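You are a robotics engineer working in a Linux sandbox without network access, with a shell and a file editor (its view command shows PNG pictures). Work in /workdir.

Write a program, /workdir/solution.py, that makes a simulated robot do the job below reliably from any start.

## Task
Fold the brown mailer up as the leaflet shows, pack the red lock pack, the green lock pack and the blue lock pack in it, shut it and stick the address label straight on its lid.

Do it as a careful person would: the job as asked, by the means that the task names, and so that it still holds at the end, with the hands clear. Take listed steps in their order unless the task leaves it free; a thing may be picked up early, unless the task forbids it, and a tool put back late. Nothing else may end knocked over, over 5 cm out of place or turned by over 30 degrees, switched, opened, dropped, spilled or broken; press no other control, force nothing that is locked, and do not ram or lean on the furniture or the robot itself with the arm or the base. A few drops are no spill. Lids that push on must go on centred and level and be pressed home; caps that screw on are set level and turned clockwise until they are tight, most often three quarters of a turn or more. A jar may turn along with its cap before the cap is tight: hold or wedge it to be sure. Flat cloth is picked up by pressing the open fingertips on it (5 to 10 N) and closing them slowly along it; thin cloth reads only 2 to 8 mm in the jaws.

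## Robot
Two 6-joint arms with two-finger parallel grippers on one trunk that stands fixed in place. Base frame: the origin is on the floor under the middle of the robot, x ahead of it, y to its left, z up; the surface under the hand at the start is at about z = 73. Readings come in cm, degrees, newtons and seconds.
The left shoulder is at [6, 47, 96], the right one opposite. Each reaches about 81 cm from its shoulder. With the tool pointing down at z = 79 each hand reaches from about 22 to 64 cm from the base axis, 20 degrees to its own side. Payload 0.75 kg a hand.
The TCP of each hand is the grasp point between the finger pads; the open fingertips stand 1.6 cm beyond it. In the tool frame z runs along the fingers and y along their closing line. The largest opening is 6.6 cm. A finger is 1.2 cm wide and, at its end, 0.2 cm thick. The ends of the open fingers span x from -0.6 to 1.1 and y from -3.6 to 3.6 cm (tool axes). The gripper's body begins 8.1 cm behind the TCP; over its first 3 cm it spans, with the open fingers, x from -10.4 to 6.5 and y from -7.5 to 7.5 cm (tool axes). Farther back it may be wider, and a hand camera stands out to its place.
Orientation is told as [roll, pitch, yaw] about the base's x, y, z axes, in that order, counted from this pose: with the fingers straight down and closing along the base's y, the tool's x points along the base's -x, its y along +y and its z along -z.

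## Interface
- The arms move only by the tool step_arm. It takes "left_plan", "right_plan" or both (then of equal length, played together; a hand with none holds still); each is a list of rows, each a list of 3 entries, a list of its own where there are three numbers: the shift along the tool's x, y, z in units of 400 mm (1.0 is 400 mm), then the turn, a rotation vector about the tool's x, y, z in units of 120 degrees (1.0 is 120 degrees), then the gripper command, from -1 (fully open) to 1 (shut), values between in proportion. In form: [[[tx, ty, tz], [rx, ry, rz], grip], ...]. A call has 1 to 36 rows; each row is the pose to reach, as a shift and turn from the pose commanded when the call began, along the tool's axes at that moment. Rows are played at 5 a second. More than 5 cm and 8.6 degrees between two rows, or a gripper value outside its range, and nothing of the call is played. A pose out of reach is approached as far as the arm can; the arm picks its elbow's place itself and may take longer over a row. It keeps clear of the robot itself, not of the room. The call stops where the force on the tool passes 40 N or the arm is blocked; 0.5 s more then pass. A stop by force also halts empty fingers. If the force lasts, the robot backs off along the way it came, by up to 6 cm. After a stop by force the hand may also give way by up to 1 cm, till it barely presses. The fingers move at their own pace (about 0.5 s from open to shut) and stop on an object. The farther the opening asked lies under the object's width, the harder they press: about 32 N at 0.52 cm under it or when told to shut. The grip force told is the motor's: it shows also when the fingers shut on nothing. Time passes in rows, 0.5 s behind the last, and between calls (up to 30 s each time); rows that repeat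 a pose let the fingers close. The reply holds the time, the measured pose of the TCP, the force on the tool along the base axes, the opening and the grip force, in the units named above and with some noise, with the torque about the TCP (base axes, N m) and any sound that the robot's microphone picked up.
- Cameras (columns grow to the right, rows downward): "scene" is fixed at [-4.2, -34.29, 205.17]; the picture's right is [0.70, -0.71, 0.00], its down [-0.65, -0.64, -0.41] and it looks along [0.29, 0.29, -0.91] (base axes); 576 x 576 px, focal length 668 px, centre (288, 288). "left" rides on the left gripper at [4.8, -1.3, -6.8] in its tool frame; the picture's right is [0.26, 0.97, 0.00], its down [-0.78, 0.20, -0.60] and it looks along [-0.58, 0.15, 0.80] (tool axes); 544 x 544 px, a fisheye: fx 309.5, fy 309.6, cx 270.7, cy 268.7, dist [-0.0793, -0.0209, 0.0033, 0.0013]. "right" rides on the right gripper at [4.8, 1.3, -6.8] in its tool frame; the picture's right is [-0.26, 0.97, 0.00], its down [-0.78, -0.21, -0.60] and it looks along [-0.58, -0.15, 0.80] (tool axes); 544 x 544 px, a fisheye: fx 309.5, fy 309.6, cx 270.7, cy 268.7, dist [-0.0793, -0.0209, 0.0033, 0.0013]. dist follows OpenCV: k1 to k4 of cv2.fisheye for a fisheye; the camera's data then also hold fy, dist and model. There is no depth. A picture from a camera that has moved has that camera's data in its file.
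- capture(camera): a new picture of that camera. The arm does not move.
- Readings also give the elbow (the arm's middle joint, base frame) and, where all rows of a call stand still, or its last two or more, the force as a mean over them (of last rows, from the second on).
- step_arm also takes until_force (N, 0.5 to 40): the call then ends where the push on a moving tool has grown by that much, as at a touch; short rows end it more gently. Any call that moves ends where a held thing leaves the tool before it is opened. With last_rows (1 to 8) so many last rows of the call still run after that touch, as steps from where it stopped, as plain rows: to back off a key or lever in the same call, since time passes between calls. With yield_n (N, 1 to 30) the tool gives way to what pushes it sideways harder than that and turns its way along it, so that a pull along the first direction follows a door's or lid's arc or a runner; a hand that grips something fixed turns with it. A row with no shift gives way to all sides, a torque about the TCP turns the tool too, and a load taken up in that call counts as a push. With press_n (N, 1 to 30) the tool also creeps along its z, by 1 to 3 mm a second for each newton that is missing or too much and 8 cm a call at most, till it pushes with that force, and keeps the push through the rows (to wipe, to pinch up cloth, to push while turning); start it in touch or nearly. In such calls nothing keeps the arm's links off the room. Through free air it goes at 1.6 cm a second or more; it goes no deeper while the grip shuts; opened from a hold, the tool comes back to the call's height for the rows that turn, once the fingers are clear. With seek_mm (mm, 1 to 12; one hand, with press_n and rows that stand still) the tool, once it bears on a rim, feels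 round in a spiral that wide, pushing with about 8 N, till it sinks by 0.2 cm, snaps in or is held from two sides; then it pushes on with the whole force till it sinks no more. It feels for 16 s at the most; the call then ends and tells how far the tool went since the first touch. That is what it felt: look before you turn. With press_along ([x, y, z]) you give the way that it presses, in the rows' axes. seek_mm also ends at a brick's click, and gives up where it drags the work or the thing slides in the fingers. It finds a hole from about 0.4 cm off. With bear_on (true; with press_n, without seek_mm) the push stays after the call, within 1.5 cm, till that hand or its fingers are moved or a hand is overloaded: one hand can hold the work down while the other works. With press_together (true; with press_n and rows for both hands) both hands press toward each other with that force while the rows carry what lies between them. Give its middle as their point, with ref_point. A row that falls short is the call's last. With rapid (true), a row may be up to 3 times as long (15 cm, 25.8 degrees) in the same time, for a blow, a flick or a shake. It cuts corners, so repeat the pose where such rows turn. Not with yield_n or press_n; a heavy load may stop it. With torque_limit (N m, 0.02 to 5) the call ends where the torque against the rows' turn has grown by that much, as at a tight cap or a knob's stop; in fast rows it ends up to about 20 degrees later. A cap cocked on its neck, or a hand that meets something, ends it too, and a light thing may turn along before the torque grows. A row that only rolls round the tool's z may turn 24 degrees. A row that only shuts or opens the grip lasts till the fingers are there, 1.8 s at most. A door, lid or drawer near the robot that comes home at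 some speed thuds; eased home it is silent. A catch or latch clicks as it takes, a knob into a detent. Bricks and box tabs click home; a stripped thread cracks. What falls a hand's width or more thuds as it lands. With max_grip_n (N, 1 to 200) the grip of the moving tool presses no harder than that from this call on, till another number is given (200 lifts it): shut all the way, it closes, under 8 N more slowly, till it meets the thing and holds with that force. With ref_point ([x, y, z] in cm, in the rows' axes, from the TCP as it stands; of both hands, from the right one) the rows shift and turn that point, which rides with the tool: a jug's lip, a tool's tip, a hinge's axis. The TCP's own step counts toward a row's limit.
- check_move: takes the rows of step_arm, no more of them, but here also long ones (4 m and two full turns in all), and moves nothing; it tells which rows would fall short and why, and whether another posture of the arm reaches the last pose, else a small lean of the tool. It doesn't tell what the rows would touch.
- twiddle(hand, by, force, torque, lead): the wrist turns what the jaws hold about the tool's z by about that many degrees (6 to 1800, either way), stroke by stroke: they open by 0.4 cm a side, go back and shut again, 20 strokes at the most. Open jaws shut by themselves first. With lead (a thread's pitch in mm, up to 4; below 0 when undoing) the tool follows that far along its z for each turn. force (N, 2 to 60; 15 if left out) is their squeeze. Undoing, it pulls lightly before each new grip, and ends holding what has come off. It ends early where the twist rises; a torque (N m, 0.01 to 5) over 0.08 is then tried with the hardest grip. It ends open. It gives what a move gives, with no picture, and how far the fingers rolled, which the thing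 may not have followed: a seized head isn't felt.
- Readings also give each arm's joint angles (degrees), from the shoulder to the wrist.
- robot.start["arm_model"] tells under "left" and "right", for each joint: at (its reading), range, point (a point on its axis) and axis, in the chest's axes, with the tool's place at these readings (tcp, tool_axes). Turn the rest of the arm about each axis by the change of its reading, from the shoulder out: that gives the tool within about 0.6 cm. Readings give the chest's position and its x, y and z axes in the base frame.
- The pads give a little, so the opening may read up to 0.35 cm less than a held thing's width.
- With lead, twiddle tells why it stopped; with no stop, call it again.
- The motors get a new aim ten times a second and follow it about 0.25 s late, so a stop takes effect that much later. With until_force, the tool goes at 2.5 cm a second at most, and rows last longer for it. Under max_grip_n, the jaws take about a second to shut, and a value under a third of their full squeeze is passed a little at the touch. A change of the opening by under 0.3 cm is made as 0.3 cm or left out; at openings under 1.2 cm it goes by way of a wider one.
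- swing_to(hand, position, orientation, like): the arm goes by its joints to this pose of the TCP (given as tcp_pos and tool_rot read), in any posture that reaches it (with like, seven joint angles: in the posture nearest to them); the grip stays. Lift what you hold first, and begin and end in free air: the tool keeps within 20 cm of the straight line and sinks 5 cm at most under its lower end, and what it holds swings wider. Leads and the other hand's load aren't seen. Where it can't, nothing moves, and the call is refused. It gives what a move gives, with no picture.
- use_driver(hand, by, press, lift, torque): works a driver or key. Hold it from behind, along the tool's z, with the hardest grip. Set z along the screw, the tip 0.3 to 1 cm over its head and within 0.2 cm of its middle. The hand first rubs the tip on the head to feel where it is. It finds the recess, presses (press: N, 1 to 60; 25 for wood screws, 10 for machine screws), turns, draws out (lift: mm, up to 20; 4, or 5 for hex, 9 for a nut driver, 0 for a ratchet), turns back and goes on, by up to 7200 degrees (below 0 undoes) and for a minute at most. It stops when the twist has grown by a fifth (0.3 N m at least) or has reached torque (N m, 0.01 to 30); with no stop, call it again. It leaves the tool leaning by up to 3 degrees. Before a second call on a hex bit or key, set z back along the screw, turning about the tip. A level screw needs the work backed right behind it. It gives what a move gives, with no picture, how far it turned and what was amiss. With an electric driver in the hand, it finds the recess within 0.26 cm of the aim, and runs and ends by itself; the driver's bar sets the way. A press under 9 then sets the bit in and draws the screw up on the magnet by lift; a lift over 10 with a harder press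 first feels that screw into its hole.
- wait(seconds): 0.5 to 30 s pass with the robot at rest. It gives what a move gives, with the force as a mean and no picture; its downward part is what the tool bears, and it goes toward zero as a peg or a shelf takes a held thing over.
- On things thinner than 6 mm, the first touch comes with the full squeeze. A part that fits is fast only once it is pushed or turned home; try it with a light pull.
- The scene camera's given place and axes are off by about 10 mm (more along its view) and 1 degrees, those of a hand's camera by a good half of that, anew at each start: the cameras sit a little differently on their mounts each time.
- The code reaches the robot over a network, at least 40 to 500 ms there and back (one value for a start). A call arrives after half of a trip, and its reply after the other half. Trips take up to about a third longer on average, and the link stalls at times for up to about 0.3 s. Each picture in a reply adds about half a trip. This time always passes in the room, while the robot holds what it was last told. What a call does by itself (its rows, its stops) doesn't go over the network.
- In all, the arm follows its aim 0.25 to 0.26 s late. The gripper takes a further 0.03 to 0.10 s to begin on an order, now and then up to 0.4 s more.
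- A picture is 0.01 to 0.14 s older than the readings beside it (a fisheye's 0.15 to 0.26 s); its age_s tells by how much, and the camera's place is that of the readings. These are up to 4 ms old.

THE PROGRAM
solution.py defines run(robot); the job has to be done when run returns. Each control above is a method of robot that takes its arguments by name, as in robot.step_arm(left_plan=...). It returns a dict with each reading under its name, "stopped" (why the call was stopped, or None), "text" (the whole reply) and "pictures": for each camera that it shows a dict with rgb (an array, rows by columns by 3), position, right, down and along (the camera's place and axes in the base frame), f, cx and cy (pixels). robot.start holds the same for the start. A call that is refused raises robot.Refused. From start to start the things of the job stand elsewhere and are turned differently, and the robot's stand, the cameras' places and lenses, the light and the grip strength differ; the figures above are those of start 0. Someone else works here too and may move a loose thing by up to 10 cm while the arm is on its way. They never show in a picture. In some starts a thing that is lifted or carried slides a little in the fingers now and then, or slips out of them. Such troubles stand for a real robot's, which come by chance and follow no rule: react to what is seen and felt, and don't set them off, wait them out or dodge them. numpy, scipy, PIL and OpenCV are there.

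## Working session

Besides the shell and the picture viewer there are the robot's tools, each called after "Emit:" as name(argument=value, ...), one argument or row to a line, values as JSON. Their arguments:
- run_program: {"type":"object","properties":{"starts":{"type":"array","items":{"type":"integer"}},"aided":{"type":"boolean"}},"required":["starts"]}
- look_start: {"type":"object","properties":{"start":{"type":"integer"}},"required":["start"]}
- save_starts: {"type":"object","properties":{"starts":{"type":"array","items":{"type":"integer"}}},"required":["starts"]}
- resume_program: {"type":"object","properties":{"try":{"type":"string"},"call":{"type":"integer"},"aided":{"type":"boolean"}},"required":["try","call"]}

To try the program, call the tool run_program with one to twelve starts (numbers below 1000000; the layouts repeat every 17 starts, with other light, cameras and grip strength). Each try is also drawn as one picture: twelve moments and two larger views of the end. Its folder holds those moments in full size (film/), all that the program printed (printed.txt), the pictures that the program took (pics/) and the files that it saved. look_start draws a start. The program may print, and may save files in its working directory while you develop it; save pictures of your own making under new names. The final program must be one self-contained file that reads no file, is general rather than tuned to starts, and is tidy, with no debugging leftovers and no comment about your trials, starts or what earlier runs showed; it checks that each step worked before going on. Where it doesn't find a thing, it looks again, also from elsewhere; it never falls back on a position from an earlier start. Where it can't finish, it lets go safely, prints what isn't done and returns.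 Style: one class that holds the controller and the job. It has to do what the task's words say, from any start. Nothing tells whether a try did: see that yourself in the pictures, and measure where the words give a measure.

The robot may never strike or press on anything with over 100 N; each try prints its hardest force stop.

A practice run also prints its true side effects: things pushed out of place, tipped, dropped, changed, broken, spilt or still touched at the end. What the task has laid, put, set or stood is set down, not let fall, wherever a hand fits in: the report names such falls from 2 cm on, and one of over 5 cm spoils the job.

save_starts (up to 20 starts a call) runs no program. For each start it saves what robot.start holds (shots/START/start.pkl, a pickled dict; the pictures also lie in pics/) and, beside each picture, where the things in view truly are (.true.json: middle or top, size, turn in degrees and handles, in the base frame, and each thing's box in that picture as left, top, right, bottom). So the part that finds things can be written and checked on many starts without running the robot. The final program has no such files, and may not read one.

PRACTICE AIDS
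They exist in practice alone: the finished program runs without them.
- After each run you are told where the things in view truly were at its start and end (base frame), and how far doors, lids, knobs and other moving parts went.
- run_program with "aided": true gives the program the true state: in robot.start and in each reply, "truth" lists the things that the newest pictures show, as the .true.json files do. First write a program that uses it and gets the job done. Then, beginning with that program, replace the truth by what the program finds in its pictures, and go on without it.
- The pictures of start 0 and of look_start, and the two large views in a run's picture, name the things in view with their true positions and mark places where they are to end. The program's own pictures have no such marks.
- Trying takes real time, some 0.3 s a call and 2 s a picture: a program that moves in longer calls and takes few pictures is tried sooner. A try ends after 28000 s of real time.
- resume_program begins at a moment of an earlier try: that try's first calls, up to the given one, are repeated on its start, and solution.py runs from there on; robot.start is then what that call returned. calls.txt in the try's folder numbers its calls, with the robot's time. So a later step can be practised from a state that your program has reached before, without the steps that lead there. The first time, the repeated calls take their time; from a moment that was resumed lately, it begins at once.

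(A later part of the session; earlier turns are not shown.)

```bash
cd /workdir; cat src/00_head.py src/10_motion.py src/30_hands.py
```

```text
"""Fold the brown mailer, pack the three lock packs, shut it and label it.

Lengths are in cm and angles in degrees. A pose is a 4 x 4 matrix. The box frame lies
on the table under the middle of the mailer's base, with X toward the lid and Y to the
left. Hand poses in it are written for either hand alike, with Y toward that hand's side.
"""
import re
from itertools import islice

import cv2
import numpy as np
from scipy.ndimage import binary_dilation, gaussian_filter, map_coordinates
from scipy.optimize import least_squares
from scipy.spatial import ConvexHull
from scipy.spatial.transform import Rotation

SIDE = {'left': 1, 'right': -1}
OTHER = {'left': 'right', 'right': 'left'}
TABLE = 73.0
CARD = 0.3
OPEN = 6.6
PACK = np.array([7.2, 4.8, 2.0])
LABEL = np.array([9.0, 6.0, 0.0])
FEEDER = np.array([12.0, 12.0, 7.5])
PLATFORM = np.array([18.0, 83.7])  # the x and z of the upper front edge of the robot's own platform
COLOURS = ('red', 'green', 'blue')
JOINTS = [0, 1, 3, 4, 5, 6]
PLAY = np.array([0.14, 0.76, 0.48, 0.15, 0.2, 0.13])  # how far friction lets each joint trail
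STIFFNESS = np.array([130, 500, 500, 140, 140, 60])  # of each joint, in N cm a degree
TIPS = np.array([[0.77, 3.4, 1.6], [0.77, -3.4, 1.6]])  # corners of the open fingers, in the tool frame
DOWN = np.diag([-1.0, 1.0, -1.0])
UP = np.array([0.0, 0.0, 1.0])


def turn(vector):
    return Rotation.from_rotvec(np.array(vector, float), degrees=True).as_matrix()


def turn_of(rotation):
    return Rotation.from_matrix(rotation).as_rotvec(degrees=True)


def tool_axes(angles):
    return Rotation.from_euler('xyz', angles, degrees=True).as_matrix() @ DOWN


def frame(rotation=None, origin=(0, 0, 0)):
    pose = np.eye(4)
    if rotation is not None:
        pose[:3, :3] = rotation
    pose[:3, 3] = origin
    return pose


def on_table(x, y, yaw):
    return frame(turn([0, 0, yaw]), [x, y, TABLE])


FLOOR = on_table(0, 0, 0)


def heading(pose):
    return np.degrees(np.arctan2(pose[1, 0], pose[0, 0]))


def inverse(pose):
    return frame(pose[:3, :3].T, -pose[:3, :3].T @ pose[:3, 3])


def carry(pose, points):
    return np.asarray(points, float) @ pose[:3, :3].T + pose[:3, 3]


def unit(vectors):
    vectors = np.asarray(vectors, float)
    return vectors / (np.linalg.norm(vectors, axis=-1, keepdims=True) + 1e-12)


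def between(a, b, share):
    swing = turn(share * turn_of(a[:3, :3].T @ b[:3, :3]))
    return frame(a[:3, :3] @ swing, a[:3, 3] + share * (b[:3, 3] - a[:3, 3]))


def apart(a, b):
    """Distance and angle between two poses."""
    return np.linalg.norm(a[:3, 3] - b[:3, 3]), np.linalg.norm(turn_of(a[:3, :3].T @ b[:3, :3]))


def sin(angle):
    return np.sin(np.radians(angle))


def cos(angle):
    return np.cos(np.radians(angle))


def corners(size):
    """The corners of a block that stands on the origin."""
    return np.array([[x, y, z] for x in (-0.5, 0.5) for y in (-0.5, 0.5) for z in (0, 1)]) * size


def outside(outline, points):
    """How far each point lies outside the convex hull of an outline in the plane (below 0: inside)."""
    sides = ConvexHull(outline[:, :2]).equations
    return (points[..., :2] @ sides[:, :2].T + sides[:, 2]).max(-1)


def blank_panels():
    """The flat blank. Each panel: parent, crease's distance, outward direction, outline."""
    def both(half):
        return half + [(x, -y) for x, y in half[::-1]]

    ear = [(6.3, 9), (6.3, 14.2), (6.6, 14.45), (10.55, 14.45), (11.95, 12.1), (12.1, 9)]
    wing = [(12.5, 8.2), (13.1, 10), (14.2, 11.35), (15.6, 12.45), (17.5, 13.6), (21.1, 13.6), (23.05, 8.2)]
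    inner = [(-5.7, 16.3), (-5.5, 22.55), (-4.3, 22.55), (-4.1, 22.85), (-2.2, 22.85), (-1.9, 22.55)]
    inner += [(-x, y) for x, y in inner[::-1]]
    panels = {
        'base': (None, 0, (0, 0), both([(-5.9, 9.33), (5.9, 9.33)])),
        'front': ('base', 5.9, (-1, 0), both([(-11.0, 0.01), (-12.2, 1.3), (-12.2, 9), (-5.9, 9)])),
        'back': ('base', 5.9, (1, 0), both([(5.9, 9), (12.2, 9)])),
        'lid': ('back', 12.2, (1, 0), both([(12.2, 8.2), (23.7, 8.2)])),
        'tuck': ('lid', 23.7, (1, 0), both([(23.7, 7.75), (27.4, 7.75), (28.8, 7.2), (29.35, 5.8)])),
    }
    for side, s in SIDE.items():
        for name, parent, crease, outline in (
                ('front ear', 'front', 9.0, [(-x, y) for x, y in ear]),
                ('back ear', 'back', 9.0, ear),
                ('wing', 'lid', 8.2, wing),
                ('outer', 'base', 9.33, [(-6.05, 9.33), (-6.05, 15.64), (6.05, 15.64), (6.05, 9.33)]),
                ('top', f'{side} outer', 15.64, [(-6.05, 15.64), (-5.7, 16.3), (5.7, 16.3), (6.05, 15.64)]),
                ('inner', f'{side} top', 16.3, inner)):
            panels[f'{side} {name}'] = (parent, crease, (0, s), [(x, s * y) for x, y in outline])
    return panels


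PANELS = blank_panels()
NAMES = list(PANELS)
Failed = RuntimeError  # a step could not be done


class MailerJob:
    """Drives the two arms through the job and watches the work with the hand cameras."""

    def __init__(self, robot):
        self.robot = robot
        self.now = robot.start
        self.chain, self.mount, self.sent, self.aim, self.width = {}, {}, {}, {}, {}
        self.offset = {hand: np.zeros(6) for hand in SIDE}  # true joint angles less the read ones
        self.sag = {hand: 0.2 * np.eye(6)[1] for hand in SIDE}  # where the joints rest beside their command
        self.slack = {hand: np.zeros(6) for hand in SIDE}  # the side of its play each joint is driven on
        self.force = {hand: np.zeros(3) for hand in SIDE}  # what each fingertip is meant to push with
        self.bend = {hand: np.zeros(6) for hand in SIDE}  # how far that force bends the joints
        self.mount_error = {hand: frame() for hand in SIDE}
        self.grey = {}
        self.box = on_table(28, 0, 0)
        self.fold = dict.fromkeys(NAMES, 0.0)
        self.line = 0.0  # the y on which the mailer is worked on
        self.leftmost = 0.0  # the greatest y on which a pack is known to have the table under it
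        self.packs = {}
        self.label = None  # its pose on the feeder
        self.swing = frame()  # how the right hand is turned aside about the fingertip that holds the label
        self.clicks = 0
        self.prepare_blank()
        for hand in SIDE:
            self.chain[hand] = self.read_chain(robot.start['arm_model'][hand])
            self.mount[hand] = inverse(self.read_pose(hand)) @ self.camera_pose(robot.start['pictures'][hand])
            self.width[hand] = OPEN
            self.sent[hand] = self.read_pose(hand)
            self.aim[hand] = self.joints(hand)

    # ------------------------------------------------------------------ arms

    def read_chain(self, model):
        axes = unit(np.array(model['axis'])[JOINTS])
        chest = np.array(self.now['chest position'])
        tool = Rotation.from_matrix(np.array(model['tool_axes']).T).as_matrix()
        return dict(zero=np.array(model['at'])[JOINTS], limits=np.array(model['range'])[JOINTS],
                    points=np.array(model['point'])[JOINTS] + chest, axes=axes,
                    cross=np.array([np.cross(np.eye(3), axis) for axis in axes]),
                    tool=frame(tool, np.array(model['tcp']) + chest))

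    def forward(self, hand, joints, jacobian=False):
        chain = self.chain[hand]
        rotation, origin, points, axes = np.eye(3), np.zeros(3), [], []
        for point, axis, cross, angle in zip(chain['points'], chain['axes'], chain['cross'], joints - chain['zero']):
            points.append(rotation @ point + origin)
            axes.append(rotation @ axis)
            step = np.eye(3) + sin(angle) * cross + (1 - cos(angle)) * cross @ cross
            origin = origin + rotation @ (point - step @ point)
            rotation = rotation @ step
        pose = frame(rotation, origin) @ chain['tool']
        if not jacobian:
            return pose
        return pose, np.vstack([np.cross(axes, pose[:3, 3] - np.array(points)).T, np.transpose(axes)])

    def solve(self, hand, goal, joints=None):
        """Joint angles for a tool pose, as near to it as the arm gets with its elbow and wrist bent the usual way."""
        limits = self.chain[hand]['limits']
        low = np.maximum(limits[:, 0] + 2, [-180, -180, 12, -160, 12, -180]) + self.offset[hand]
        high = np.minimum(limits[:, 1] - 1.5, [180, 180, 180, 160, 180, 180]) + self.offset[hand]
        if joints is None:
            joints = np.array([45, 25, 85, 0, 70, 45.0])
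            twist = (inverse(self.forward(hand, joints)) @ goal)[:2, :2]
            spin = np.degrees(np.arctan2(twist[1, 0] - twist[0, 1], np.trace(twist)))
            joints[5] += spin * np.sign(self.chain[hand]['axes'][5] @ self.chain[hand]['tool'][:3, 2])
            tries = [self.solve(hand, goal, np.clip(joints + [0, 0, 0, 0, 0, lap], low, high))
                     for lap in (0, -360, 360) if abs(joints[5] + lap) < 260]
            return min(tries, key=lambda joints: np.dot(apart(self.forward(hand, joints), goal), [5, 1]))
        weight = np.array([1, 1, 1, 12, 12, 12])
        for _ in range(40):
            pose, jacobian = self.forward(hand, joints, True)
            miss = np.r_[goal[:3, 3] - pose[:3, 3], np.radians(turn_of(goal[:3, :3] @ pose[:3, :3].T))] * weight
            jacobian = jacobian * weight[:, None]
            pull = jacobian.T @ miss
            jacobian[:, ((joints <= low) & (pull < 0)) | ((joints >= high) & (pull > 0))] = 0
            step = np.degrees(np.linalg.solve(jacobian.T @ jacobian + 0.3 * np.eye(6), jacobian.T @ miss))
            joints = np.clip(joints + step * min(1, 15 / (np.abs(step).max() + 1e-9)), low, high)
            if np.abs(step).max() < 0.01:
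                break
        return joints

    def route(self, hand, way):
        """The waypoints, with more between them where a wide turn has to follow the wrist's own joints."""
        last, joints, route = (self.aimed(hand), self.width[hand]), self.aim[hand] + self.offset[hand], []
        for pose, width, force in way:
            goal = self.solve(hand, pose)
            count = int(np.abs(goal - joints)[3:].max() / 21) + 1
            for share in np.arange(1, count) / count:
                turned = self.forward(hand, joints + share * (goal - joints))[:3, :3]
                route.append((frame(turned, between(last[0], pose, share)[:3, 3]), last[1] + share * (width - last[1]), force))
            route.append((pose, width, force))
            last, joints = (pose, width), goal
        return route

    def read_pose(self, hand):
        return frame(tool_axes(self.now[hand + '_tool_rot']), self.now[hand + '_tcp_pos'])

    def joints(self, hand, pose=None):
        """The joint angles as read, refined by the finer reading of the tool's pose."""
        goal = self.read_pose(hand) if pose is None else pose
        joints = np.array(self.now[hand + '_joint angles'])[JOINTS]
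        weight = np.array([1, 1, 1, 20, 20, 20])
        for _ in range(4):
            pose, jacobian = self.forward(hand, joints, True)
            miss = np.r_[goal[:3, 3] - pose[:3, 3], np.radians(turn_of(goal[:3, :3] @ pose[:3, :3].T))] * weight
            jacobian = jacobian * weight[:, None]
            joints = joints + np.degrees(np.linalg.solve(jacobian.T @ jacobian + np.eye(6), jacobian.T @ miss))
        return joints

    def tool(self, hand):
        """Where the tool truly is."""
        return self.forward(hand, self.joints(hand) + self.offset[hand])

    def aimed(self, hand):
        """Where the tool was last meant to be."""
        return self.forward(hand, self.aim[hand] + self.offset[hand])

    def move(self, left=None, right=None, pace=3.0, touching=False, rest=0, **options):
        """Take the hands through their waypoints, each (pose, opening, force); False if that was cut short.

        In free air the way starts from the measured pose, and what is missed at its end
        corrects the estimate of the sag.
        """
        ways = {hand: way if isinstance(way, list) else [way]
                for hand, way in (('left', left), ('right', right)) if way is not None}
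        if not touching:
            self.restart(ways)
            ways = {hand: self.route(hand, way) for hand, way in ways.items()}
        last = {hand: (self.aimed(hand), self.width[hand], self.force[hand]) for hand in ways}
        rows = []
        for index in range(max(map(len, ways.values()))):
            goal = {hand: way[min(index, len(way) - 1)] for hand, way in ways.items()}
            gaps = np.array([[*apart(last[hand][0], goal[hand][0]), np.linalg.norm(goal[hand][2] - last[hand][2])]
                             for hand in ways])
            count = max(1, int(np.ceil((gaps / [pace, min(7.0, 6 * pace), 4.0]).max() - 0.02)))
            for share in np.arange(1, count + 1) / count:
                rows.append({})
                for hand in ways:
                    width, force = (a + share * (b - a) for a, b in zip(last[hand][1:], goal[hand][1:]))
                    rows[-1][hand] = self.lead(hand, between(last[hand][0], goal[hand][0], share), force), width
            last = goal
        done = self.play(rows + rows[-1:] * rest, **options)
        if not done:
            holding = {hand: (self.aimed(hand), self.width[hand], 0.8 * self.force[hand])
                       for hand in SIDE if hand not in ways and self.force[hand].any()}
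            self.restart(SIDE)
            if holding:
                self.move(**holding, touching=True)
        elif not touching:
            for hand in ways:
                miss = np.clip(self.joints(hand) - self.aim[hand], -1, 1)
                self.sag[hand] = np.clip(self.sag[hand] + 0.25 * miss * np.abs(self.slack[hand]), -2, 2)
        return done

    def restart(self, hands):
        for hand in hands:
            self.aim[hand], self.force[hand], self.bend[hand] = self.joints(hand), np.zeros(3), np.zeros(6)

    def lead(self, hand, pose, force):
        """The command that brings the tool from its last aim to this true pose, pushing with this force.

        The joints are led by what the force bends them and by their friction's play.
        """
        joints = self.solve(hand, pose, self.aim[hand] + self.offset[hand]) - self.offset[hand]
        bend = self.forward(hand, joints, True)[1].T @ np.r_[force, np.cross(1.6 * pose[:3, 2], force)] / STIFFNESS
        step = joints + bend - self.aim[hand] - self.bend[hand]
        self.slack[hand] = np.clip(self.slack[hand] + step / 0.1, -1, 1)
        self.aim[hand], self.force[hand], self.bend[hand] = joints, force, bend
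        lever = np.linalg.norm((pose[:3, 3] - 12 * pose[:3, 2] - self.chain[hand]['points'][1])[:2]) / 50
        shoulder = np.eye(6)[1] * (lever - 0.8)  # the shoulder sags and sticks more, the farther the arm reaches
        return self.forward(hand, joints + bend - self.sag[hand] - shoulder + (PLAY + 0.55 * shoulder) * self.slack[hand])

    def play(self, rows, resume=3, **options):
        """Send rows of {hand: (command, opening)}, split to the limits of step_arm; False if they were cut short.

        Card that slides between the jaws stops a call as a lost thing does, so the rows go on after such a stop.
        """
        last, steps = {hand: self.sent[hand] for hand in rows[0]}, []
        for row in rows:
            gaps = np.array([apart(last[hand], row[hand][0]) for hand in row])
            count = max(1, int(np.ceil((gaps / [4.8, 8.4]).max())))
            steps += [{hand: (between(last[hand], pose, (k + 1) / count), width) for hand, (pose, width) in row.items()}
                      for k in range(count)]
            last = {hand: row[hand][0] for hand in row}
        idle = {hand: (self.sent[hand], self.width[hand]) for hand in SIDE if hand not in last}
        for first in range(0, len(steps), 36):
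            part, plans = steps[first:first + 36], {}
            for hand in last:
                shifts = [(inverse(self.sent[hand]) @ row[hand][0], row[hand][1]) for row in part]
                plans[hand + '_plan'] = [[(shift[:3, 3] / 40).tolist(), (turn_of(shift[:3, :3]) / 120).tolist(),
                                          float(np.clip(1 - 2 * width / OPEN, -1, 1))] for shift, width in shifts]
            self.now = self.robot.step_arm(**plans, **options)
            self.clicks += self.now['text'].count('click')
            for hand in last:
                self.sent[hand], self.width[hand] = part[-1][hand]
                if f'{hand} hand out of reach' in self.now['text']:
                    self.restart([hand])
                    self.sent[hand] = self.lead(hand, self.tool(hand), np.zeros(3))
            if self.now['stopped']:  # a stop takes the commands of both hands back to where they are
                self.sent = {hand: self.read_pose(hand) for hand in SIDE}
            lost = re.search(r'in row (\d+).*left the tool', self.now['text'])
            if lost and resume:
                rest = steps[first + int(lost[1]) - 1:]
                return (not idle or self.play([idle], resume - 1)) and self.play(rest, resume - 1, **options)
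            if self.now['stopped'] or 'out of reach' in self.now['text']:
                return False
        return True

    def go(self, left=None, right=None, within=0.25, **options):
        """Move through free air, then take up what the hands still miss."""
        ways = {hand: way if isinstance(way, list) else [way]
                for hand, way in (('left', left), ('right', right)) if way is not None}
        done = self.move(**ways, **options)
        for _ in range(2):
            off = {hand: way[-1] for hand, way in ways.items() if apart(self.tool(hand), self.aimed(hand))[0] > within}
            if done and off:
                done = self.move(**off)
        return done

    def grip(self, hand, width, **options):
        self.play([{hand: (self.sent[hand], width)}] * 3, **options)

    def tip(self, hand, point, angles, width=0.0, finger=0, place=None, force=(0, 0, 0)):
        """The waypoint that puts a fingertip on a point of the box frame (Y toward this hand's side).

        The angles are the wrist's lean toward its own side, its lean ahead and its spin. Finger -1
        is the one on the hand's own side at no spin, 1 the other, 0 the middle between them.
        """
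        s = -SIDE[hand]
        rotation = Rotation.from_euler('XYZ', np.multiply(angles, [s, 1, s]), degrees=True).as_matrix() @ DOWN
        end = [0.25, s * finger * (width / 2 + 0.1), 1.6]
        pose = frame(rotation, np.array(point, float) * [1, -s, 1] - rotation @ end)
        place = self.box if place is None else place
        return place @ pose, width, place[:3, :3] @ np.multiply(force, [1, -s, 1])

    def tip_at(self, hand, finger=0):
        """Where that fingertip is, in the same terms."""
        s = -SIDE[hand]
        end = [0.25, s * finger * (self.now[hand + '_width'] / 2 + 0.1), 1.6]
        return carry(inverse(self.box) @ self.tool(hand), end) * [1, -s, 1]

    def shifted(self, hand, shift, width=None, force=(0, 0, 0)):
        """The waypoint that lies this far, in base axes, from the last aim."""
        return frame(None, shift) @ self.aimed(hand), self.width[hand] if width is None else width, np.array(force, float)


    # ------------------------------------------------------------------ common moves

    def home(self, hand):
        """Beside and above the mailer, with all of it in the hand camera's view."""
        return self.tip(hand, [2, 18, 20], [25, 0, 80], OPEN, place=on_table(max(31, self.box[0, 3]), self.line, 0))

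    def park(self, *hands):
        self.move(**{hand: self.home(hand) for hand in hands or SIDE}, pace=4.0, rest=1)

    def rise(self, hand, height=4.0, width=None):
        self.move(**{hand: self.shifted(hand, height * UP, width)}, touching=True)

    def hand_points(self, pose, width=OPEN):
        """Points all over a hand at this pose."""
        shares = np.linspace(0, 1, 5)[:, None, None, None]
        return carry(pose, np.concatenate([(block[:, None] * shares + block[None] * (1 - shares)).reshape(-1, 3)
                                           for block in self.hand_blocks(width)]))

    def strain(self, hand, pose, width=OPEN, margin=2.6):
        """How far a pose lies out of the arm's easy reach or too near the platform, in cm."""
        joints = self.solve(hand, pose)
        distance, angle = apart(self.forward(hand, joints), pose)
        beyond = self.hand_points(pose, width)[:, ::2] - PLATFORM
        gap = (np.linalg.norm(np.maximum(beyond, 0), axis=1) + np.minimum(beyond.max(1), 0)).min()
        cramped = np.maximum([22 - joints[2], 22 - joints[4], abs(joints[5]) - 160], 0).sum() / 10
        return distance + angle / 5 + cramped + max(0, margin - gap)

    def feeder_gap(self, pose):
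        """How far an open hand at this pose keeps from the label's feeder."""
        x, y, z = self.hand_points(inverse(self.label) @ pose).T
        return np.max([np.abs(x - 2.7) - 7.2, np.abs(y) - 6, z], 0).min()

    def free_views(self):
        """New pictures from the hands that neither hold nor press anything."""
        return [self.picture(hand) for hand in SIDE if self.width[hand] > OPEN - 0.1 and not self.force[hand].any()]

    def look(self, loose=None, views=None):
        """Follow the box and its loose creases (name: how far off it may be) in new pictures."""
        loose = loose or {}
        for wide, least in ((False, 0.55), (True, 0.55), (True, 0.48)):
            views, box, fold = views or self.free_views(), self.box, dict(self.fold)
            for reach, grain in [(12, 2.0)] * wide + [(4, 1.0)]:
                box = self.search(views, fold, box, reach, np.arange(-2, 2.1, 0.5 / grain) * reach * grain, grain)
                for name in loose:
                    fold[name] = self.scan(views, box, fold, name, loose[name]) if loose[name] > 9 else fold[name]
            box, fold, _, edges = self.track(views, box, fold, {name: min(span, 12) for name, span in loose.items()})
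            if edges['good'][edges['free']].mean() > least:
                self.box, self.fold = box, fold
                say('   edges',edges['good'].sum(),len(edges['good']))
                return
            say('   poor look',edges['good'][edges['free']].mean())
            loose = {'back': 12, 'lid': 12, **loose}
            if wide:
                self.park(*[view['hand'] for view in views])
                views = None
        raise Failed('the mailer was lost from sight')

    def near(self, place, distance, angle):
        """Whether the box is this near to a place."""
        return np.max(np.divide(apart(self.box, place), [distance, angle])) < 1

    def hold(self, hand, point, angles, press=16, above=5.0):
        """Press the card on the table with the shut fingertips."""
        self.move(**{hand: [self.tip(hand, [*point, z], angles) for z in (above, 1.2)]})
        self.move(**{hand: [self.tip(hand, [*point, CARD], angles, force=-force * UP) for force in (0, press)]},
                  pace=1.0, touching=True)

    def clamp(self, hand, point=(0.5, 20), width=OPEN, press=20):
        """Press this hand's side wall on the table with both open fingertips, so that the blank cannot turn."""
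        def at(tilt, height, force=0):
            return self.tip(hand, [*point, height], [10, tilt, -90], width, force=-force * UP)

        self.move(**{hand: [at(4, 6), at(4, 1.5)]})
        heights = []
        for tilt in (4, -4):
            self.move(**{hand: [at(tilt, 0.55), at(tilt, 0.55, 10)]}, pace=1.0, touching=True)
            heights.append(min(self.tip_at(hand, finger)[2] for finger in (-1, 1)))
        tilt = np.clip(np.degrees((heights[1] - heights[0]) / (width + 0.2)), -3, 3)
        self.move(**{hand: at(tilt, np.mean(heights), press)}, touching=True)
        say('   clamp',hand,np.round(heights,2),round(tilt,1),[round(self.tip_at(hand,f)[2],2) for f in (1,-1)],self.now[hand+'_contact_force'],self.now[hand+'_torque'])

    def unhold(self, hand, shift=(0, 0, 5)):
        self.move(**{hand: [self.shifted(hand, 0.3 * UP), self.shifted(hand, shift)]}, touching=True)

    def drag(self, goal, press):
        """Slide the blank to a place under one fingertip of each hand; False if they dug in."""
        def at(hand, share, height, force=(0, 0, 0)):
            return self.tip(hand, [*spot, height], [0, 0, 0], place=between(start, goal, share))[0], 0.0, np.array(force, float)

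        spot, start, ways = (9, 12) if self.fold['back'] < 15 else (1, 18.5), self.box, {}
        self.move(**{hand: [at(hand, 0, height) for height in (6, 1.2)] for hand in SIDE})
        self.move(**{hand: [at(hand, 0, CARD, -force * UP) for force in (0, 10)] for hand in SIDE}, pace=1.0, touching=True)
        for hand in SIDE:
            card, along = self.tip_at(hand)[2], unit((at(hand, 1, 0)[0] - at(hand, 0, 0)[0])[:3, 3])
            ways[hand] = [at(hand, share, card, 6 * along - press * UP) for share in (0, 0.33, 0.67, 1)]
        say('   touch',[round(self.tip_at(h)[2],2) for h in SIDE],[self.now[h+'_contact_force'] for h in SIDE])
        done = self.move(**ways, pace=1.2, touching=True)
        say('   drag',press,[round(self.tip_at(h)[2],2) for h in SIDE],[self.now[h+'_contact_force'] for h in SIDE])
        self.box = goal if done else between(start, goal, 0.5)
        self.move(**{hand: [self.shifted(hand, z * UP) for z in (0.5, 6)] for hand in SIDE}, touching=True)
        return done

    def bring(self, x, within=0.7):
        """Slide the mailer square in front of the robot, this far ahead."""
        goal, press = on_table(x, self.line, 0), 8
        for _ in range(7):
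            if self.near(goal, within, 3 * within):
                return
            done = self.drag(goal, press)
            self.park()
            self.look({'back': 12, 'lid': 12} if self.fold['back'] > 15 else {})
            press += 2 if done else -2
        raise Failed('the mailer could not be brought into place')
```

```bash
cd /workdir; cat src/40_packs.py src/60_shut.py
```

```text
    # ------------------------------------------------------------------ handling the packs

    def pack_grasp(self, pack, yaw, pitch, height=0.0, width=OPEN):
        return self.tip('left', [0, 0, 0.85 + height], [0, pitch, yaw], width, place=pack)

    def choose_grasp(self, pack, goals):
        """The grasp (yaw, pitch) and the first of the goals that the left hand reaches with it."""
        def cost(place, yaw, pitch):
            pose = self.pack_grasp(place, yaw, pitch)[0]
            x, y, z = carry(pose, np.concatenate(self.hand_blocks(OPEN))).T
            leaflet = np.minimum(x - 60 - 0.3 * (z - TABLE), min(27, place[1, 3]) - y).max()
            along, across, ahead = carry(inverse(lid), np.stack([x, y, z], 1)).T
            behind = np.min([along - 12, 30 - along, 14 - np.abs(across), 0.5 - ahead], 0).max()
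            return self.strain('left', pose) + 0.3 * max(0, leaflet) + 0.3 * max(0, behind)

        lid = self.panel_poses(self.box, self.fold)[NAMES.index('lid')]
        grasps = [(yaw, pitch) for pitch in (0, 12, -12, 25, -25, 35, -35) for yaw in (0, 180)]
        costs = {grasp: cost(pack, *grasp) + abs(grasp[1]) / 200 for grasp in grasps}
        options = []
        for goal in goals:
            for grasp in sorted(grasps, key=costs.get)[:6]:
                options.append((costs[grasp] + cost(goal, *grasp), grasp, goal))
                if options[-1][0] < 0.3:
                    return options[-1][1:]
        return min(options, key=lambda option: option[0])[1:]

    def draw_out(self, colour):
        """Slide a pack that the jaws cannot get at toward the middle of the arm's reach, under the shut fingertips."""
        def at(point, angles, force=(0, 0, 0)):
            return self.tip('left', point, angles, place=FLOOR, force=force)

        top = self.packs[colour][:3, 3] + (PACK[2] - TABLE) * UP
        way = np.array([np.sign(42 - top[0]), 0, 0])
        angles = min(([0, ahead, spin] for spin in (0, 90) for ahead in (-15, 15, -25, 25, -35, 35)),
                     key=lambda angles: round(self.strain('left', at(top, angles)[0]), 1))
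        self.move(left=[at(top + z * UP, angles) for z in (8, 1)])
        self.move(left=[at(top, angles), at(top, angles, -8 * UP), at(top + 6.5 * way, angles, 3 * way - 8 * UP)],
                  pace=1.0, touching=True)
        self.unhold('left', 8 * UP)
        self.find_packs([colour])

    def pick(self, colour, goals):
        """Take up a pack so that it can be set on one of the goals; gives the grasp and that goal."""
        for _ in range(6):
            grasp, goal = self.choose_grasp(self.packs[colour], goals)
            before = self.packs[colour]
            if self.strain('left', self.pack_grasp(before, *grasp)[0]) > 0.6:
                self.draw_out(colour)
                continue
            self.move(left=self.pack_grasp(before, *grasp, 8), pace=4.0, rest=2)
            sight = self.see_pack(self.picture('left'), colour)
            if sight is None:
                self.find_packs([colour])
                continue
            pack = sight[0] if sight[0][:3, 0] @ before[:3, 0] > 0 else sight[0] @ frame(turn([0, 0, 180]))
            self.packs[colour] = pack
            if np.max(np.divide(apart(pack, before), [1.9, 15])) > 1:
                continue
            self.go(left=self.pack_grasp(pack, *grasp, 2.2))
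            self.move(left=self.pack_grasp(pack, *grasp), pace=1.5)
            self.grip('left', 3.5)
            held = abs(self.now['left_width'] - PACK[1]) < 0.6
            if held and self.move(left=self.pack_grasp(pack, *grasp, 3, 3.5), touching=True):
                return grasp, goal
            self.grip('left', OPEN)
            self.rise('left', 6)
        raise Failed(f'the {colour} pack could not be picked up')

    def set_down(self, colour, grasp, goal, way, width=OPEN):
        """Carry the held pack by way of some places, lower it on its goal and let go; whether it was held till then."""
        def held():
            return self.now['left_width'] > PACK[1] - 0.6

        poses = [self.pack_grasp(place, *grasp, 0, 3.5) for place in way] + [self.pack_grasp(goal, *grasp, 2.6, 3.5)]
        if not self.go(left=poses) and held():
            self.go(left=poses[-2:])
        done = held()
        if done:
            self.move(left=self.pack_grasp(goal, *grasp, -0.1, 3.5), pace=1.0, touching=True)
            done, self.packs[colour] = held(), goal
        self.grip('left', width)
        self.rise('left', 7)
        return done

    def find_packs(self, colours=COLOURS):
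        """Look over the table with the left hand till these packs have been seen."""
        missing = list(colours)
        for point, angles in (([38, 20, 20], [0, 10, 0]), ([50, 18, 18], [0, 15, 0]), ([30, 24, 16], [0, 0, 0]),
                              ([44, 24, 20], [10, -3, 70]), ([36, 4, 24], [10, 10, 0])):
            self.move(left=self.tip('left', point, angles, OPEN, place=FLOOR), pace=4.0, rest=2)
            seen = self.see_packs([self.picture('left')], missing)
            missing = [colour for colour in missing if colour not in seen]
            if not missing:
                return
        raise Failed(f'the {missing[0]} pack was not found')

    def clearance(self, place, zones, colour):
        """The gap between a pack at this place and the zones, and the room that it and its grasp have to spare beside the other packs."""
        rim = carry(place, [[x, y, 0] for x in np.linspace(-3.6, 3.6, 7) for y in np.linspace(-2.4, 2.4, 5)])
        fingers = carry(place, [[x, y, 0] for x in (-1.2, 1.2) for y in (-4.0, 4.0)])
        others = [carry(pack, corners(PACK)) for name, pack in self.packs.items() if name != colour]
        return (min(outside(zone, rim).min() for zone in zones),
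                min(min(outside(other, rim).min() - 1.5, outside(other, fingers).min() - 0.4) for other in others))

    def parking_spots(self, colour, zones, ahead=np.arange(55.8, 24, -2.0)):
        """Places for a pack outside the zones: this far ahead, from the table's left edge on, or else on another pack."""
        places = (on_table(x, y, 0) for x in ahead for y in np.arange(self.leftmost, 0, -0.5))
        spots = list(islice((place for place in places if min(self.clearance(place, zones, colour)) > 0.1), 4))
        piles = [frame(None, PACK[2] * UP) @ pack for name, pack in self.packs.items()
                 if name != colour and self.clearance(pack, zones, name)[0] > -0.5 and self.covered(name) in (None, colour)]
        piles.sort(key=lambda pile: 10 * pile[2, 3] - pile[1, 3] + 5 * max(0, pile[0, 3] - 58))
        return [spot @ frame(turn([0, 0, yaw])) for spot in spots or piles[:1] for yaw in (0, 180)]

    def covered(self, colour):
        """The pack that lies on this one, if any."""
        gaps = {name: pack[:3, 3] - self.packs[colour][:3, 3] for name, pack in self.packs.items()}
        return next((name for name, gap in gaps.items() if gap[2] > 1 and np.hypot(*gap[:2]) < 5), None)

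    def put_aside(self, colour, spots):
        """Carry a pack, well above the others, to one of these places."""
        if not spots:
            raise Failed(f'there is no room to put the {colour} pack aside')
        grasp, goal = self.pick(colour, spots)
        height = max(pack[2, 3] for pack in self.packs.values()) + PACK[2] + 3.5
        way = [frame(None, (height - place[2, 3]) * UP) @ place for place in (self.packs[colour], goal)]
        if not self.set_down(colour, grasp, goal, way):
            self.find_packs([colour])

    def make_room(self, zones, later=()):
        """Carry the packs out of these zones, to places that the later zones spare too.

        Packs that lie badly on the far side, where they all go, are lined up first, and no pile is left higher than need be.
        """
        def crowds(colour, areas):
            return self.clearance(self.packs[colour], areas, colour)[0] < -0.5

        def free_ground(colour):
            return [spot[1, 3] for spot in self.parking_spots(colour, all_zones) if spot[2, 3] < TABLE + 1]

        def blocks(colour):
            x, y, _ = carry(self.packs[colour], corners(PACK)).min(0)
            return 42 < x < 58.5 and (crowds(colour, all_zones) or y + 3.6 < max(free_ground(colour), default=y))

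        all_zones = [*zones, *later]
        for _ in range(8):
            urgent = [colour for colour in COLOURS
                      if crowds(colour, zones) or self.packs[colour][2, 3] > TABLE + 3 and free_ground(colour)]
            if not urgent:
                return
            colours = [colour for colour in COLOURS[::-1] if (colour in urgent or blocks(colour)) and not self.covered(colour)]
            spots = {colour: self.parking_spots(colour, all_zones) for colour in colours or urgent}
            colour = max(spots, key=lambda name: (len(spots[name]) > 0, max(44, self.packs[name][0, 3])))
            self.put_aside(colour, spots[colour] or self.parking_spots(colour, zones))
        raise Failed('the packs could not be put aside')

    def work_zones(self):
        """What the blank and the hands sweep while it is folded."""
        return [np.array([[x, y] for x in xs for y in (-40, self.line + reach)])
                for xs, reach in (((10, 51.5), 24.5), ((22, 50.5), 33), ((10, 58), 9))]

    def pack_in(self, colour, point):
        """Carry a pack round the open lid and set it on this point in the box."""
        def beside(x, height):
            return self.box @ frame(turn([-15, 0, 0]), [x, 22, height]) @ frame(spot[:3, :3])

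        for _ in range(4):
            box = self.box
            past = np.clip((inverse(box) @ self.packs[colour])[0, 3] - 6, 0, 19)
            self.move(left=[self.tip('left', [x, 23, 11], [15, -10, 0], OPEN) for x in (0, past)], pace=4.0)
            cover = self.covered(colour)
            if cover:
                self.put_aside(cover, self.parking_spots(cover, [carry(box, corners([90, 33, 0]))], (30, 48, 39)))
            grasp, goal = self.pick(colour, [box @ frame(turn([0, 0, yaw]), point) for yaw in (0, 180)])
            spot = inverse(box) @ goal
            self.look()
            self.box = box if self.near(box, 0.8, 2.5) else self.box
            goal = self.box @ spot
            way = [beside(past, 7), beside(0, 7), beside(0, 8.5), frame(None, (8.5 - point[2]) * UP) @ goal]
            if not self.set_down(colour, grasp, goal, way, 5.6):
                self.move(left=[self.shifted('left', 4 * UP), self.pack_grasp(way[-1], *grasp, 1)])
            self.play([{'left': (self.sent['left'], OPEN)}] * 2)
            sight = self.see_pack(self.picture('left'), colour, point[2])
            say('  in', None if sight is None else ((inverse(self.box) @ sight[0])[:3, 3], heading(inverse(self.box) @ sight[0])))
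            self.move(left=[self.pack_grasp(place, *grasp, 1) for place in way[:1:-1]], pace=4.0)
            if sight and (np.abs(carry(inverse(self.box) @ sight[0], corners(PACK))[:, :2] - [1, 0]) < [5.4, 6.8]).all():
                self.packs[colour] = sight[0]
                return
            self.find_packs([colour])
        raise Failed(f'the {colour} pack could not be put in the box')

    # ------------------------------------------------------------------ shutting

    def lid_touch(self, hand, lid, y, ahead, width, finger, press=0):
        """The waypoint with the jaws astride the lid, a fingertip being this far ahead of the card's middle."""
        place = self.box @ frame(turn([0, -lid, 0]), [5.9, 0, 6.3 + CARD / 2])
        return self.tip(hand, [-ahead, y, 6.5], [60, 0, 90], width, finger, place, -press * UP)

    def take_lid(self):
        """Pinch the lid beside its left wing, set it upright and press the box on the table by it."""
        def at(lid, y, width, press=0):
            return self.lid_touch('left', lid, y, 0.4 * width / 6, width, 0, press)

        for _ in range(3):
            lid = self.fold['lid'] + self.fold['back'] - 90
            self.go(left=[at(lid, y, 6) for y in (19, 15.5)])
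            self.move(left=at(lid, 6.5, 6), pace=2.0)
            self.move(left=[at(lid, 6.5, width) for width in (3, 1.5, 0.7, 0)], touching=True, rest=3)
            self.peek('right',tag='pinched')
            if self.now['left_width'] > 0.1:
                self.move(left=[at(share * lid, 6.5, 0, press) for share, press in ((1, 3), (0.5, 6), (0, 10))],
                          pace=0.4, touching=True, rest=1)
                self.fold.update(back=90, lid=0)
                self.peek('right',tag='upright'); self.where('left')
                return
            self.move(left=[at(lid, y, 6) for y in (6.5, 6.5, 19)], touching=True)
            self.park()
            self.look({'lid': 30})
        raise Failed('the lid could not be taken hold of')

    def crease_tuck(self):
        """Push the tuck flap forward with the flank of the right hand's shut fingers, then down."""
        def at(x, z, push=0):
            return self.tip('right', [x, -1, z], [15, -38, 0], force=[-push, 0, 0])

        for ahead in (0, 1.0, 1.6):
            arc = [at(x - ahead, z, push) for x, z, push in ((1.5, 20.5, 3), (1.0, 19.3, 3), (0.8, 18, 3), (1.0, 16.6, 2), (1.6, 15.8, 0))]
            self.move(right=[self.tip('right', [12, 16, 28], [15, -38, 0]), at(13, 28), at(13, 20.6)])
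            self.move(right=[at(6, 20.6, 3)] + arc, pace=1.0, touching=True, rest=5)
            self.peek('left'); self.where('right')
            folded = apart(self.tool('right'), self.aimed('right'))[0] < 1.4
            self.move(right=[at(0.9, 18), at(1.0, 21), at(1.2, 25), self.tip('right', [3, 17, 24], [40, 0, 45])], touching=True)
            self.park('right')
            if folded:
                self.fold['tuck'] = 60
                return
        raise Failed('the tuck flap could not be folded')

    def wing_touch(self, hand, angle, reach=4.3):
        """The waypoint with the near fingertip on the outside of a wing and the far one behind the lid."""
        ahead = reach * sin(angle)
        width = np.interp(angle, [110, 135], [OPEN, ahead + 0.5])
        return self.lid_touch(hand, 0, 8.2 + reach * cos(angle), ahead, width, 1)

    def fold_wing(self, hand):
        """Push a wing round, pinch it on the lid and press the box on the table by it."""
        name = f'{hand} wing'
        for _ in range(3):
            start = self.fold[name] - 35
            self.move(**{hand: [self.wing_touch(hand, start, reach) for reach in (9, 4.6)]})
            arc = [self.wing_touch(hand, angle, np.interp(angle, [60, 100], [4.6, 4.3])) for angle in np.linspace(start + 15, 110, 11)]
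            self.move(**{hand: arc[:5]}, pace=0.8, touching=True)
            self.peek(hand)
            self.move(**{hand: arc[5:]}, pace=0.8, touching=True)
            self.peek(hand)
            self.move(**{hand: [self.wing_touch(hand, angle) for angle in (122, 135, 150, 165)]}, pace=0.6, touching=True, rest=2)
            if apart(self.tool(hand), self.aimed(hand))[0] < 1.2:
                self.move(**{hand: self.lid_touch(hand, 0, 4.2, 0, 0, 0)}, pace=0.4, touching=True, rest=3)
                self.peek(hand); self.where(hand)
                if 0.5 < self.now[hand + '_width'] < 1.3:
                    self.move(**{hand: self.lid_touch(hand, 0, 4.2, 0, 0, 0, 10)}, touching=True)
                    self.fold[name] = 100
                    return
            self.move(**{hand: [self.lid_touch(hand, 0, y, 0, OPEN, 0) for y in (7, 19)]}, pace=1.0, touching=True)
            self.park(hand)
            self.look({name: 100, 'lid': 4})
        raise Failed(f'the {name} could not be folded')

    def leave_wing(self, hand):
        way = ((165, 4.3), (135, 4.3), (110, 4.3), (80, 4.5), (50, 7), (25, 12))
        return [self.lid_touch(hand, 0, 4.2, 0, 0, 0)] + [self.wing_touch(hand, angle, reach) for angle, reach in way]

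    def lid_push(self, lid, gap=0.1, press=0.0):
        """The right hand's waypoint with its shut fingertips on the outside of the lid."""
        point = self.spot('lid', [21.4, 0, -gap], lid=lid)
        return self.tip('right', point, [18, np.interp(lid, [30, 70], [10, 0]), 0], force=-press * UP)

    def hinge_hold(self, lid, off=0.0, press=0.0):
        """The left hand's waypoint with one fingertip behind the back wall and the other on the lid."""
        low, high = np.array([6.35, 0, 5.0]), self.spot('lid', [17.3, 0, -0.2], lid=lid)
        line = low - high
        place = self.box @ frame(turn([0, np.degrees(np.arctan2(-line[2], line[0])), 0]), (low + high) / 2)
        return self.tip('left', [0, 0.9 * off, off], [42, 0, 90], min(OPEN, np.linalg.norm(line) - 0.2), place=place,
                        force=-press * UP)

    def tuck_push(self, lid, tuck, over, push=2.5, back=0.0):
        """The right hand's waypoint with its fingers' flank on the tuck flap, their tips this far over its edge."""
        x, _, z = self.spot('tuck', [29.35 - max(0, over), 0, 0], lid=lid, tuck=tuck)
        ahead = np.interp(lid + tuck, [100, 155, 190], [6, 2, -20])
        return self.tip('right', [x - back - 0.55 + 0.2 * min(0, over), 0, z + min(0, over) + 0.55 * sin(ahead)],
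                        [14, ahead, 0], force=[push, 0, 0])

    def lower_lid(self):
        """Press the lid down, by its tuck flap while it stands upright, else by its own face; it springs back halfway."""
        def on_tuck(lid, gap, tuck):
            point = self.spot('tuck', [26.5, 0, -gap], lid=lid, tuck=tuck)
            return self.tip('right', point, [20, np.interp(lid, [0, 60], [6, -4]), 0])

        start, tuck = self.fold['lid'], self.fold['tuck']
        if start < 10:
            above = on_tuck(start, 2.5, tuck)
            self.move(right=[(frame(None, [0, -15, 3]) @ above[0], *above[1:]), above])
            self.move(right=[on_tuck(angle, 0.2, tuck + 12) for angle in np.linspace(start, 62, 8)], pace=1.2, touching=True, rest=1)
            self.peek('scene'); self.where('right')
            self.move(right=[self.shifted('right', shift) for shift in ([0.5, 0, 4], [2, 0, 13])], pace=1.5, touching=True)
            self.fold['lid'] = 22
        else:
            behind = self.lid_push(start, 2)
            self.move(right=[(frame(None, shift) @ behind[0], *behind[1:]) for shift in ([1, -12, 8], [1, 0, 7], [0, 0, 0])])
            self.move(right=[self.lid_push(angle) for angle in np.linspace(start + 5, 87, 7)], pace=1.2, touching=True, rest=10)
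            self.peek('scene'); self.where('right')
            self.move(right=[self.lid_push(angle) for angle in (70, 50, 25)], touching=True)
            self.fold['lid'] = 50

    def tuck_in(self):
        """Bend the tuck flap in by its edge, slide up on its face and take it down behind the front wall.

        Gives whether the lid was felt to go home.
        """
        tuck, lid = self.fold['tuck'], self.fold['lid']
        pose, width, force = self.tuck_push(lid, tuck, -1.5, 0, 2.0)
        self.go(left=[self.hinge_hold(lid, off) for off in (5, 1.5)], right=[(frame(None, z * UP) @ pose, width, force) for z in (9, 0)])
        self.move(left=self.hinge_hold(lid), pace=1.0, rest=1)
        self.where('left',1); self.where('left',-1)
        self.move(right=[self.tuck_push(lid, angle, -1.5, np.interp(angle, [tuck, 90], [1, 2.5])) for angle in np.linspace(tuck, 104, 7)],
                  pace=0.6, touching=True)
        self.where('right'); self.peek('scene')
        self.move(left=self.hinge_hold(lid, 0, 3), right=self.tuck_push(lid, 107, 1.5), pace=0.5, touching=True)
        self.where('right'); self.peek('scene')
        for angle in (lid + 3, 60, 68):
            self.move(left=self.hinge_hold(angle, 0, 3), right=self.tuck_push(angle, 125, 1.7), pace=0.4, touching=True)
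            self.where('right', tag=str(angle)); self.where('left',1); self.peek('scene')
        self.move(left=self.hinge_hold(73, 0, 5), right=self.shifted('right', [-2.5, 0, 1]), pace=0.5, touching=True)
        self.peek('scene')
        self.move(right=[self.shifted('right', 6 * UP), self.lid_push(68, 1.5)], touching=True)
        self.move(left=self.hinge_hold(73, 5), right=self.lid_push(80), touching=True)
        self.move(right=[self.lid_push(90, press=press) for press in (3, 12)], pace=0.6, touching=True, rest=8)
        self.where('right'); self.peek('scene')
        if self.tip_at('right')[2] > 7.0:
            self.move(right=self.lid_push(90, press=22), touching=True, rest=8)
        home = 5.7 < self.tip_at('right')[2] < 7.0
        self.unhold('right', (0, 0, 9))
        self.fold.update(lid=91, tuck=89)
        return home
```

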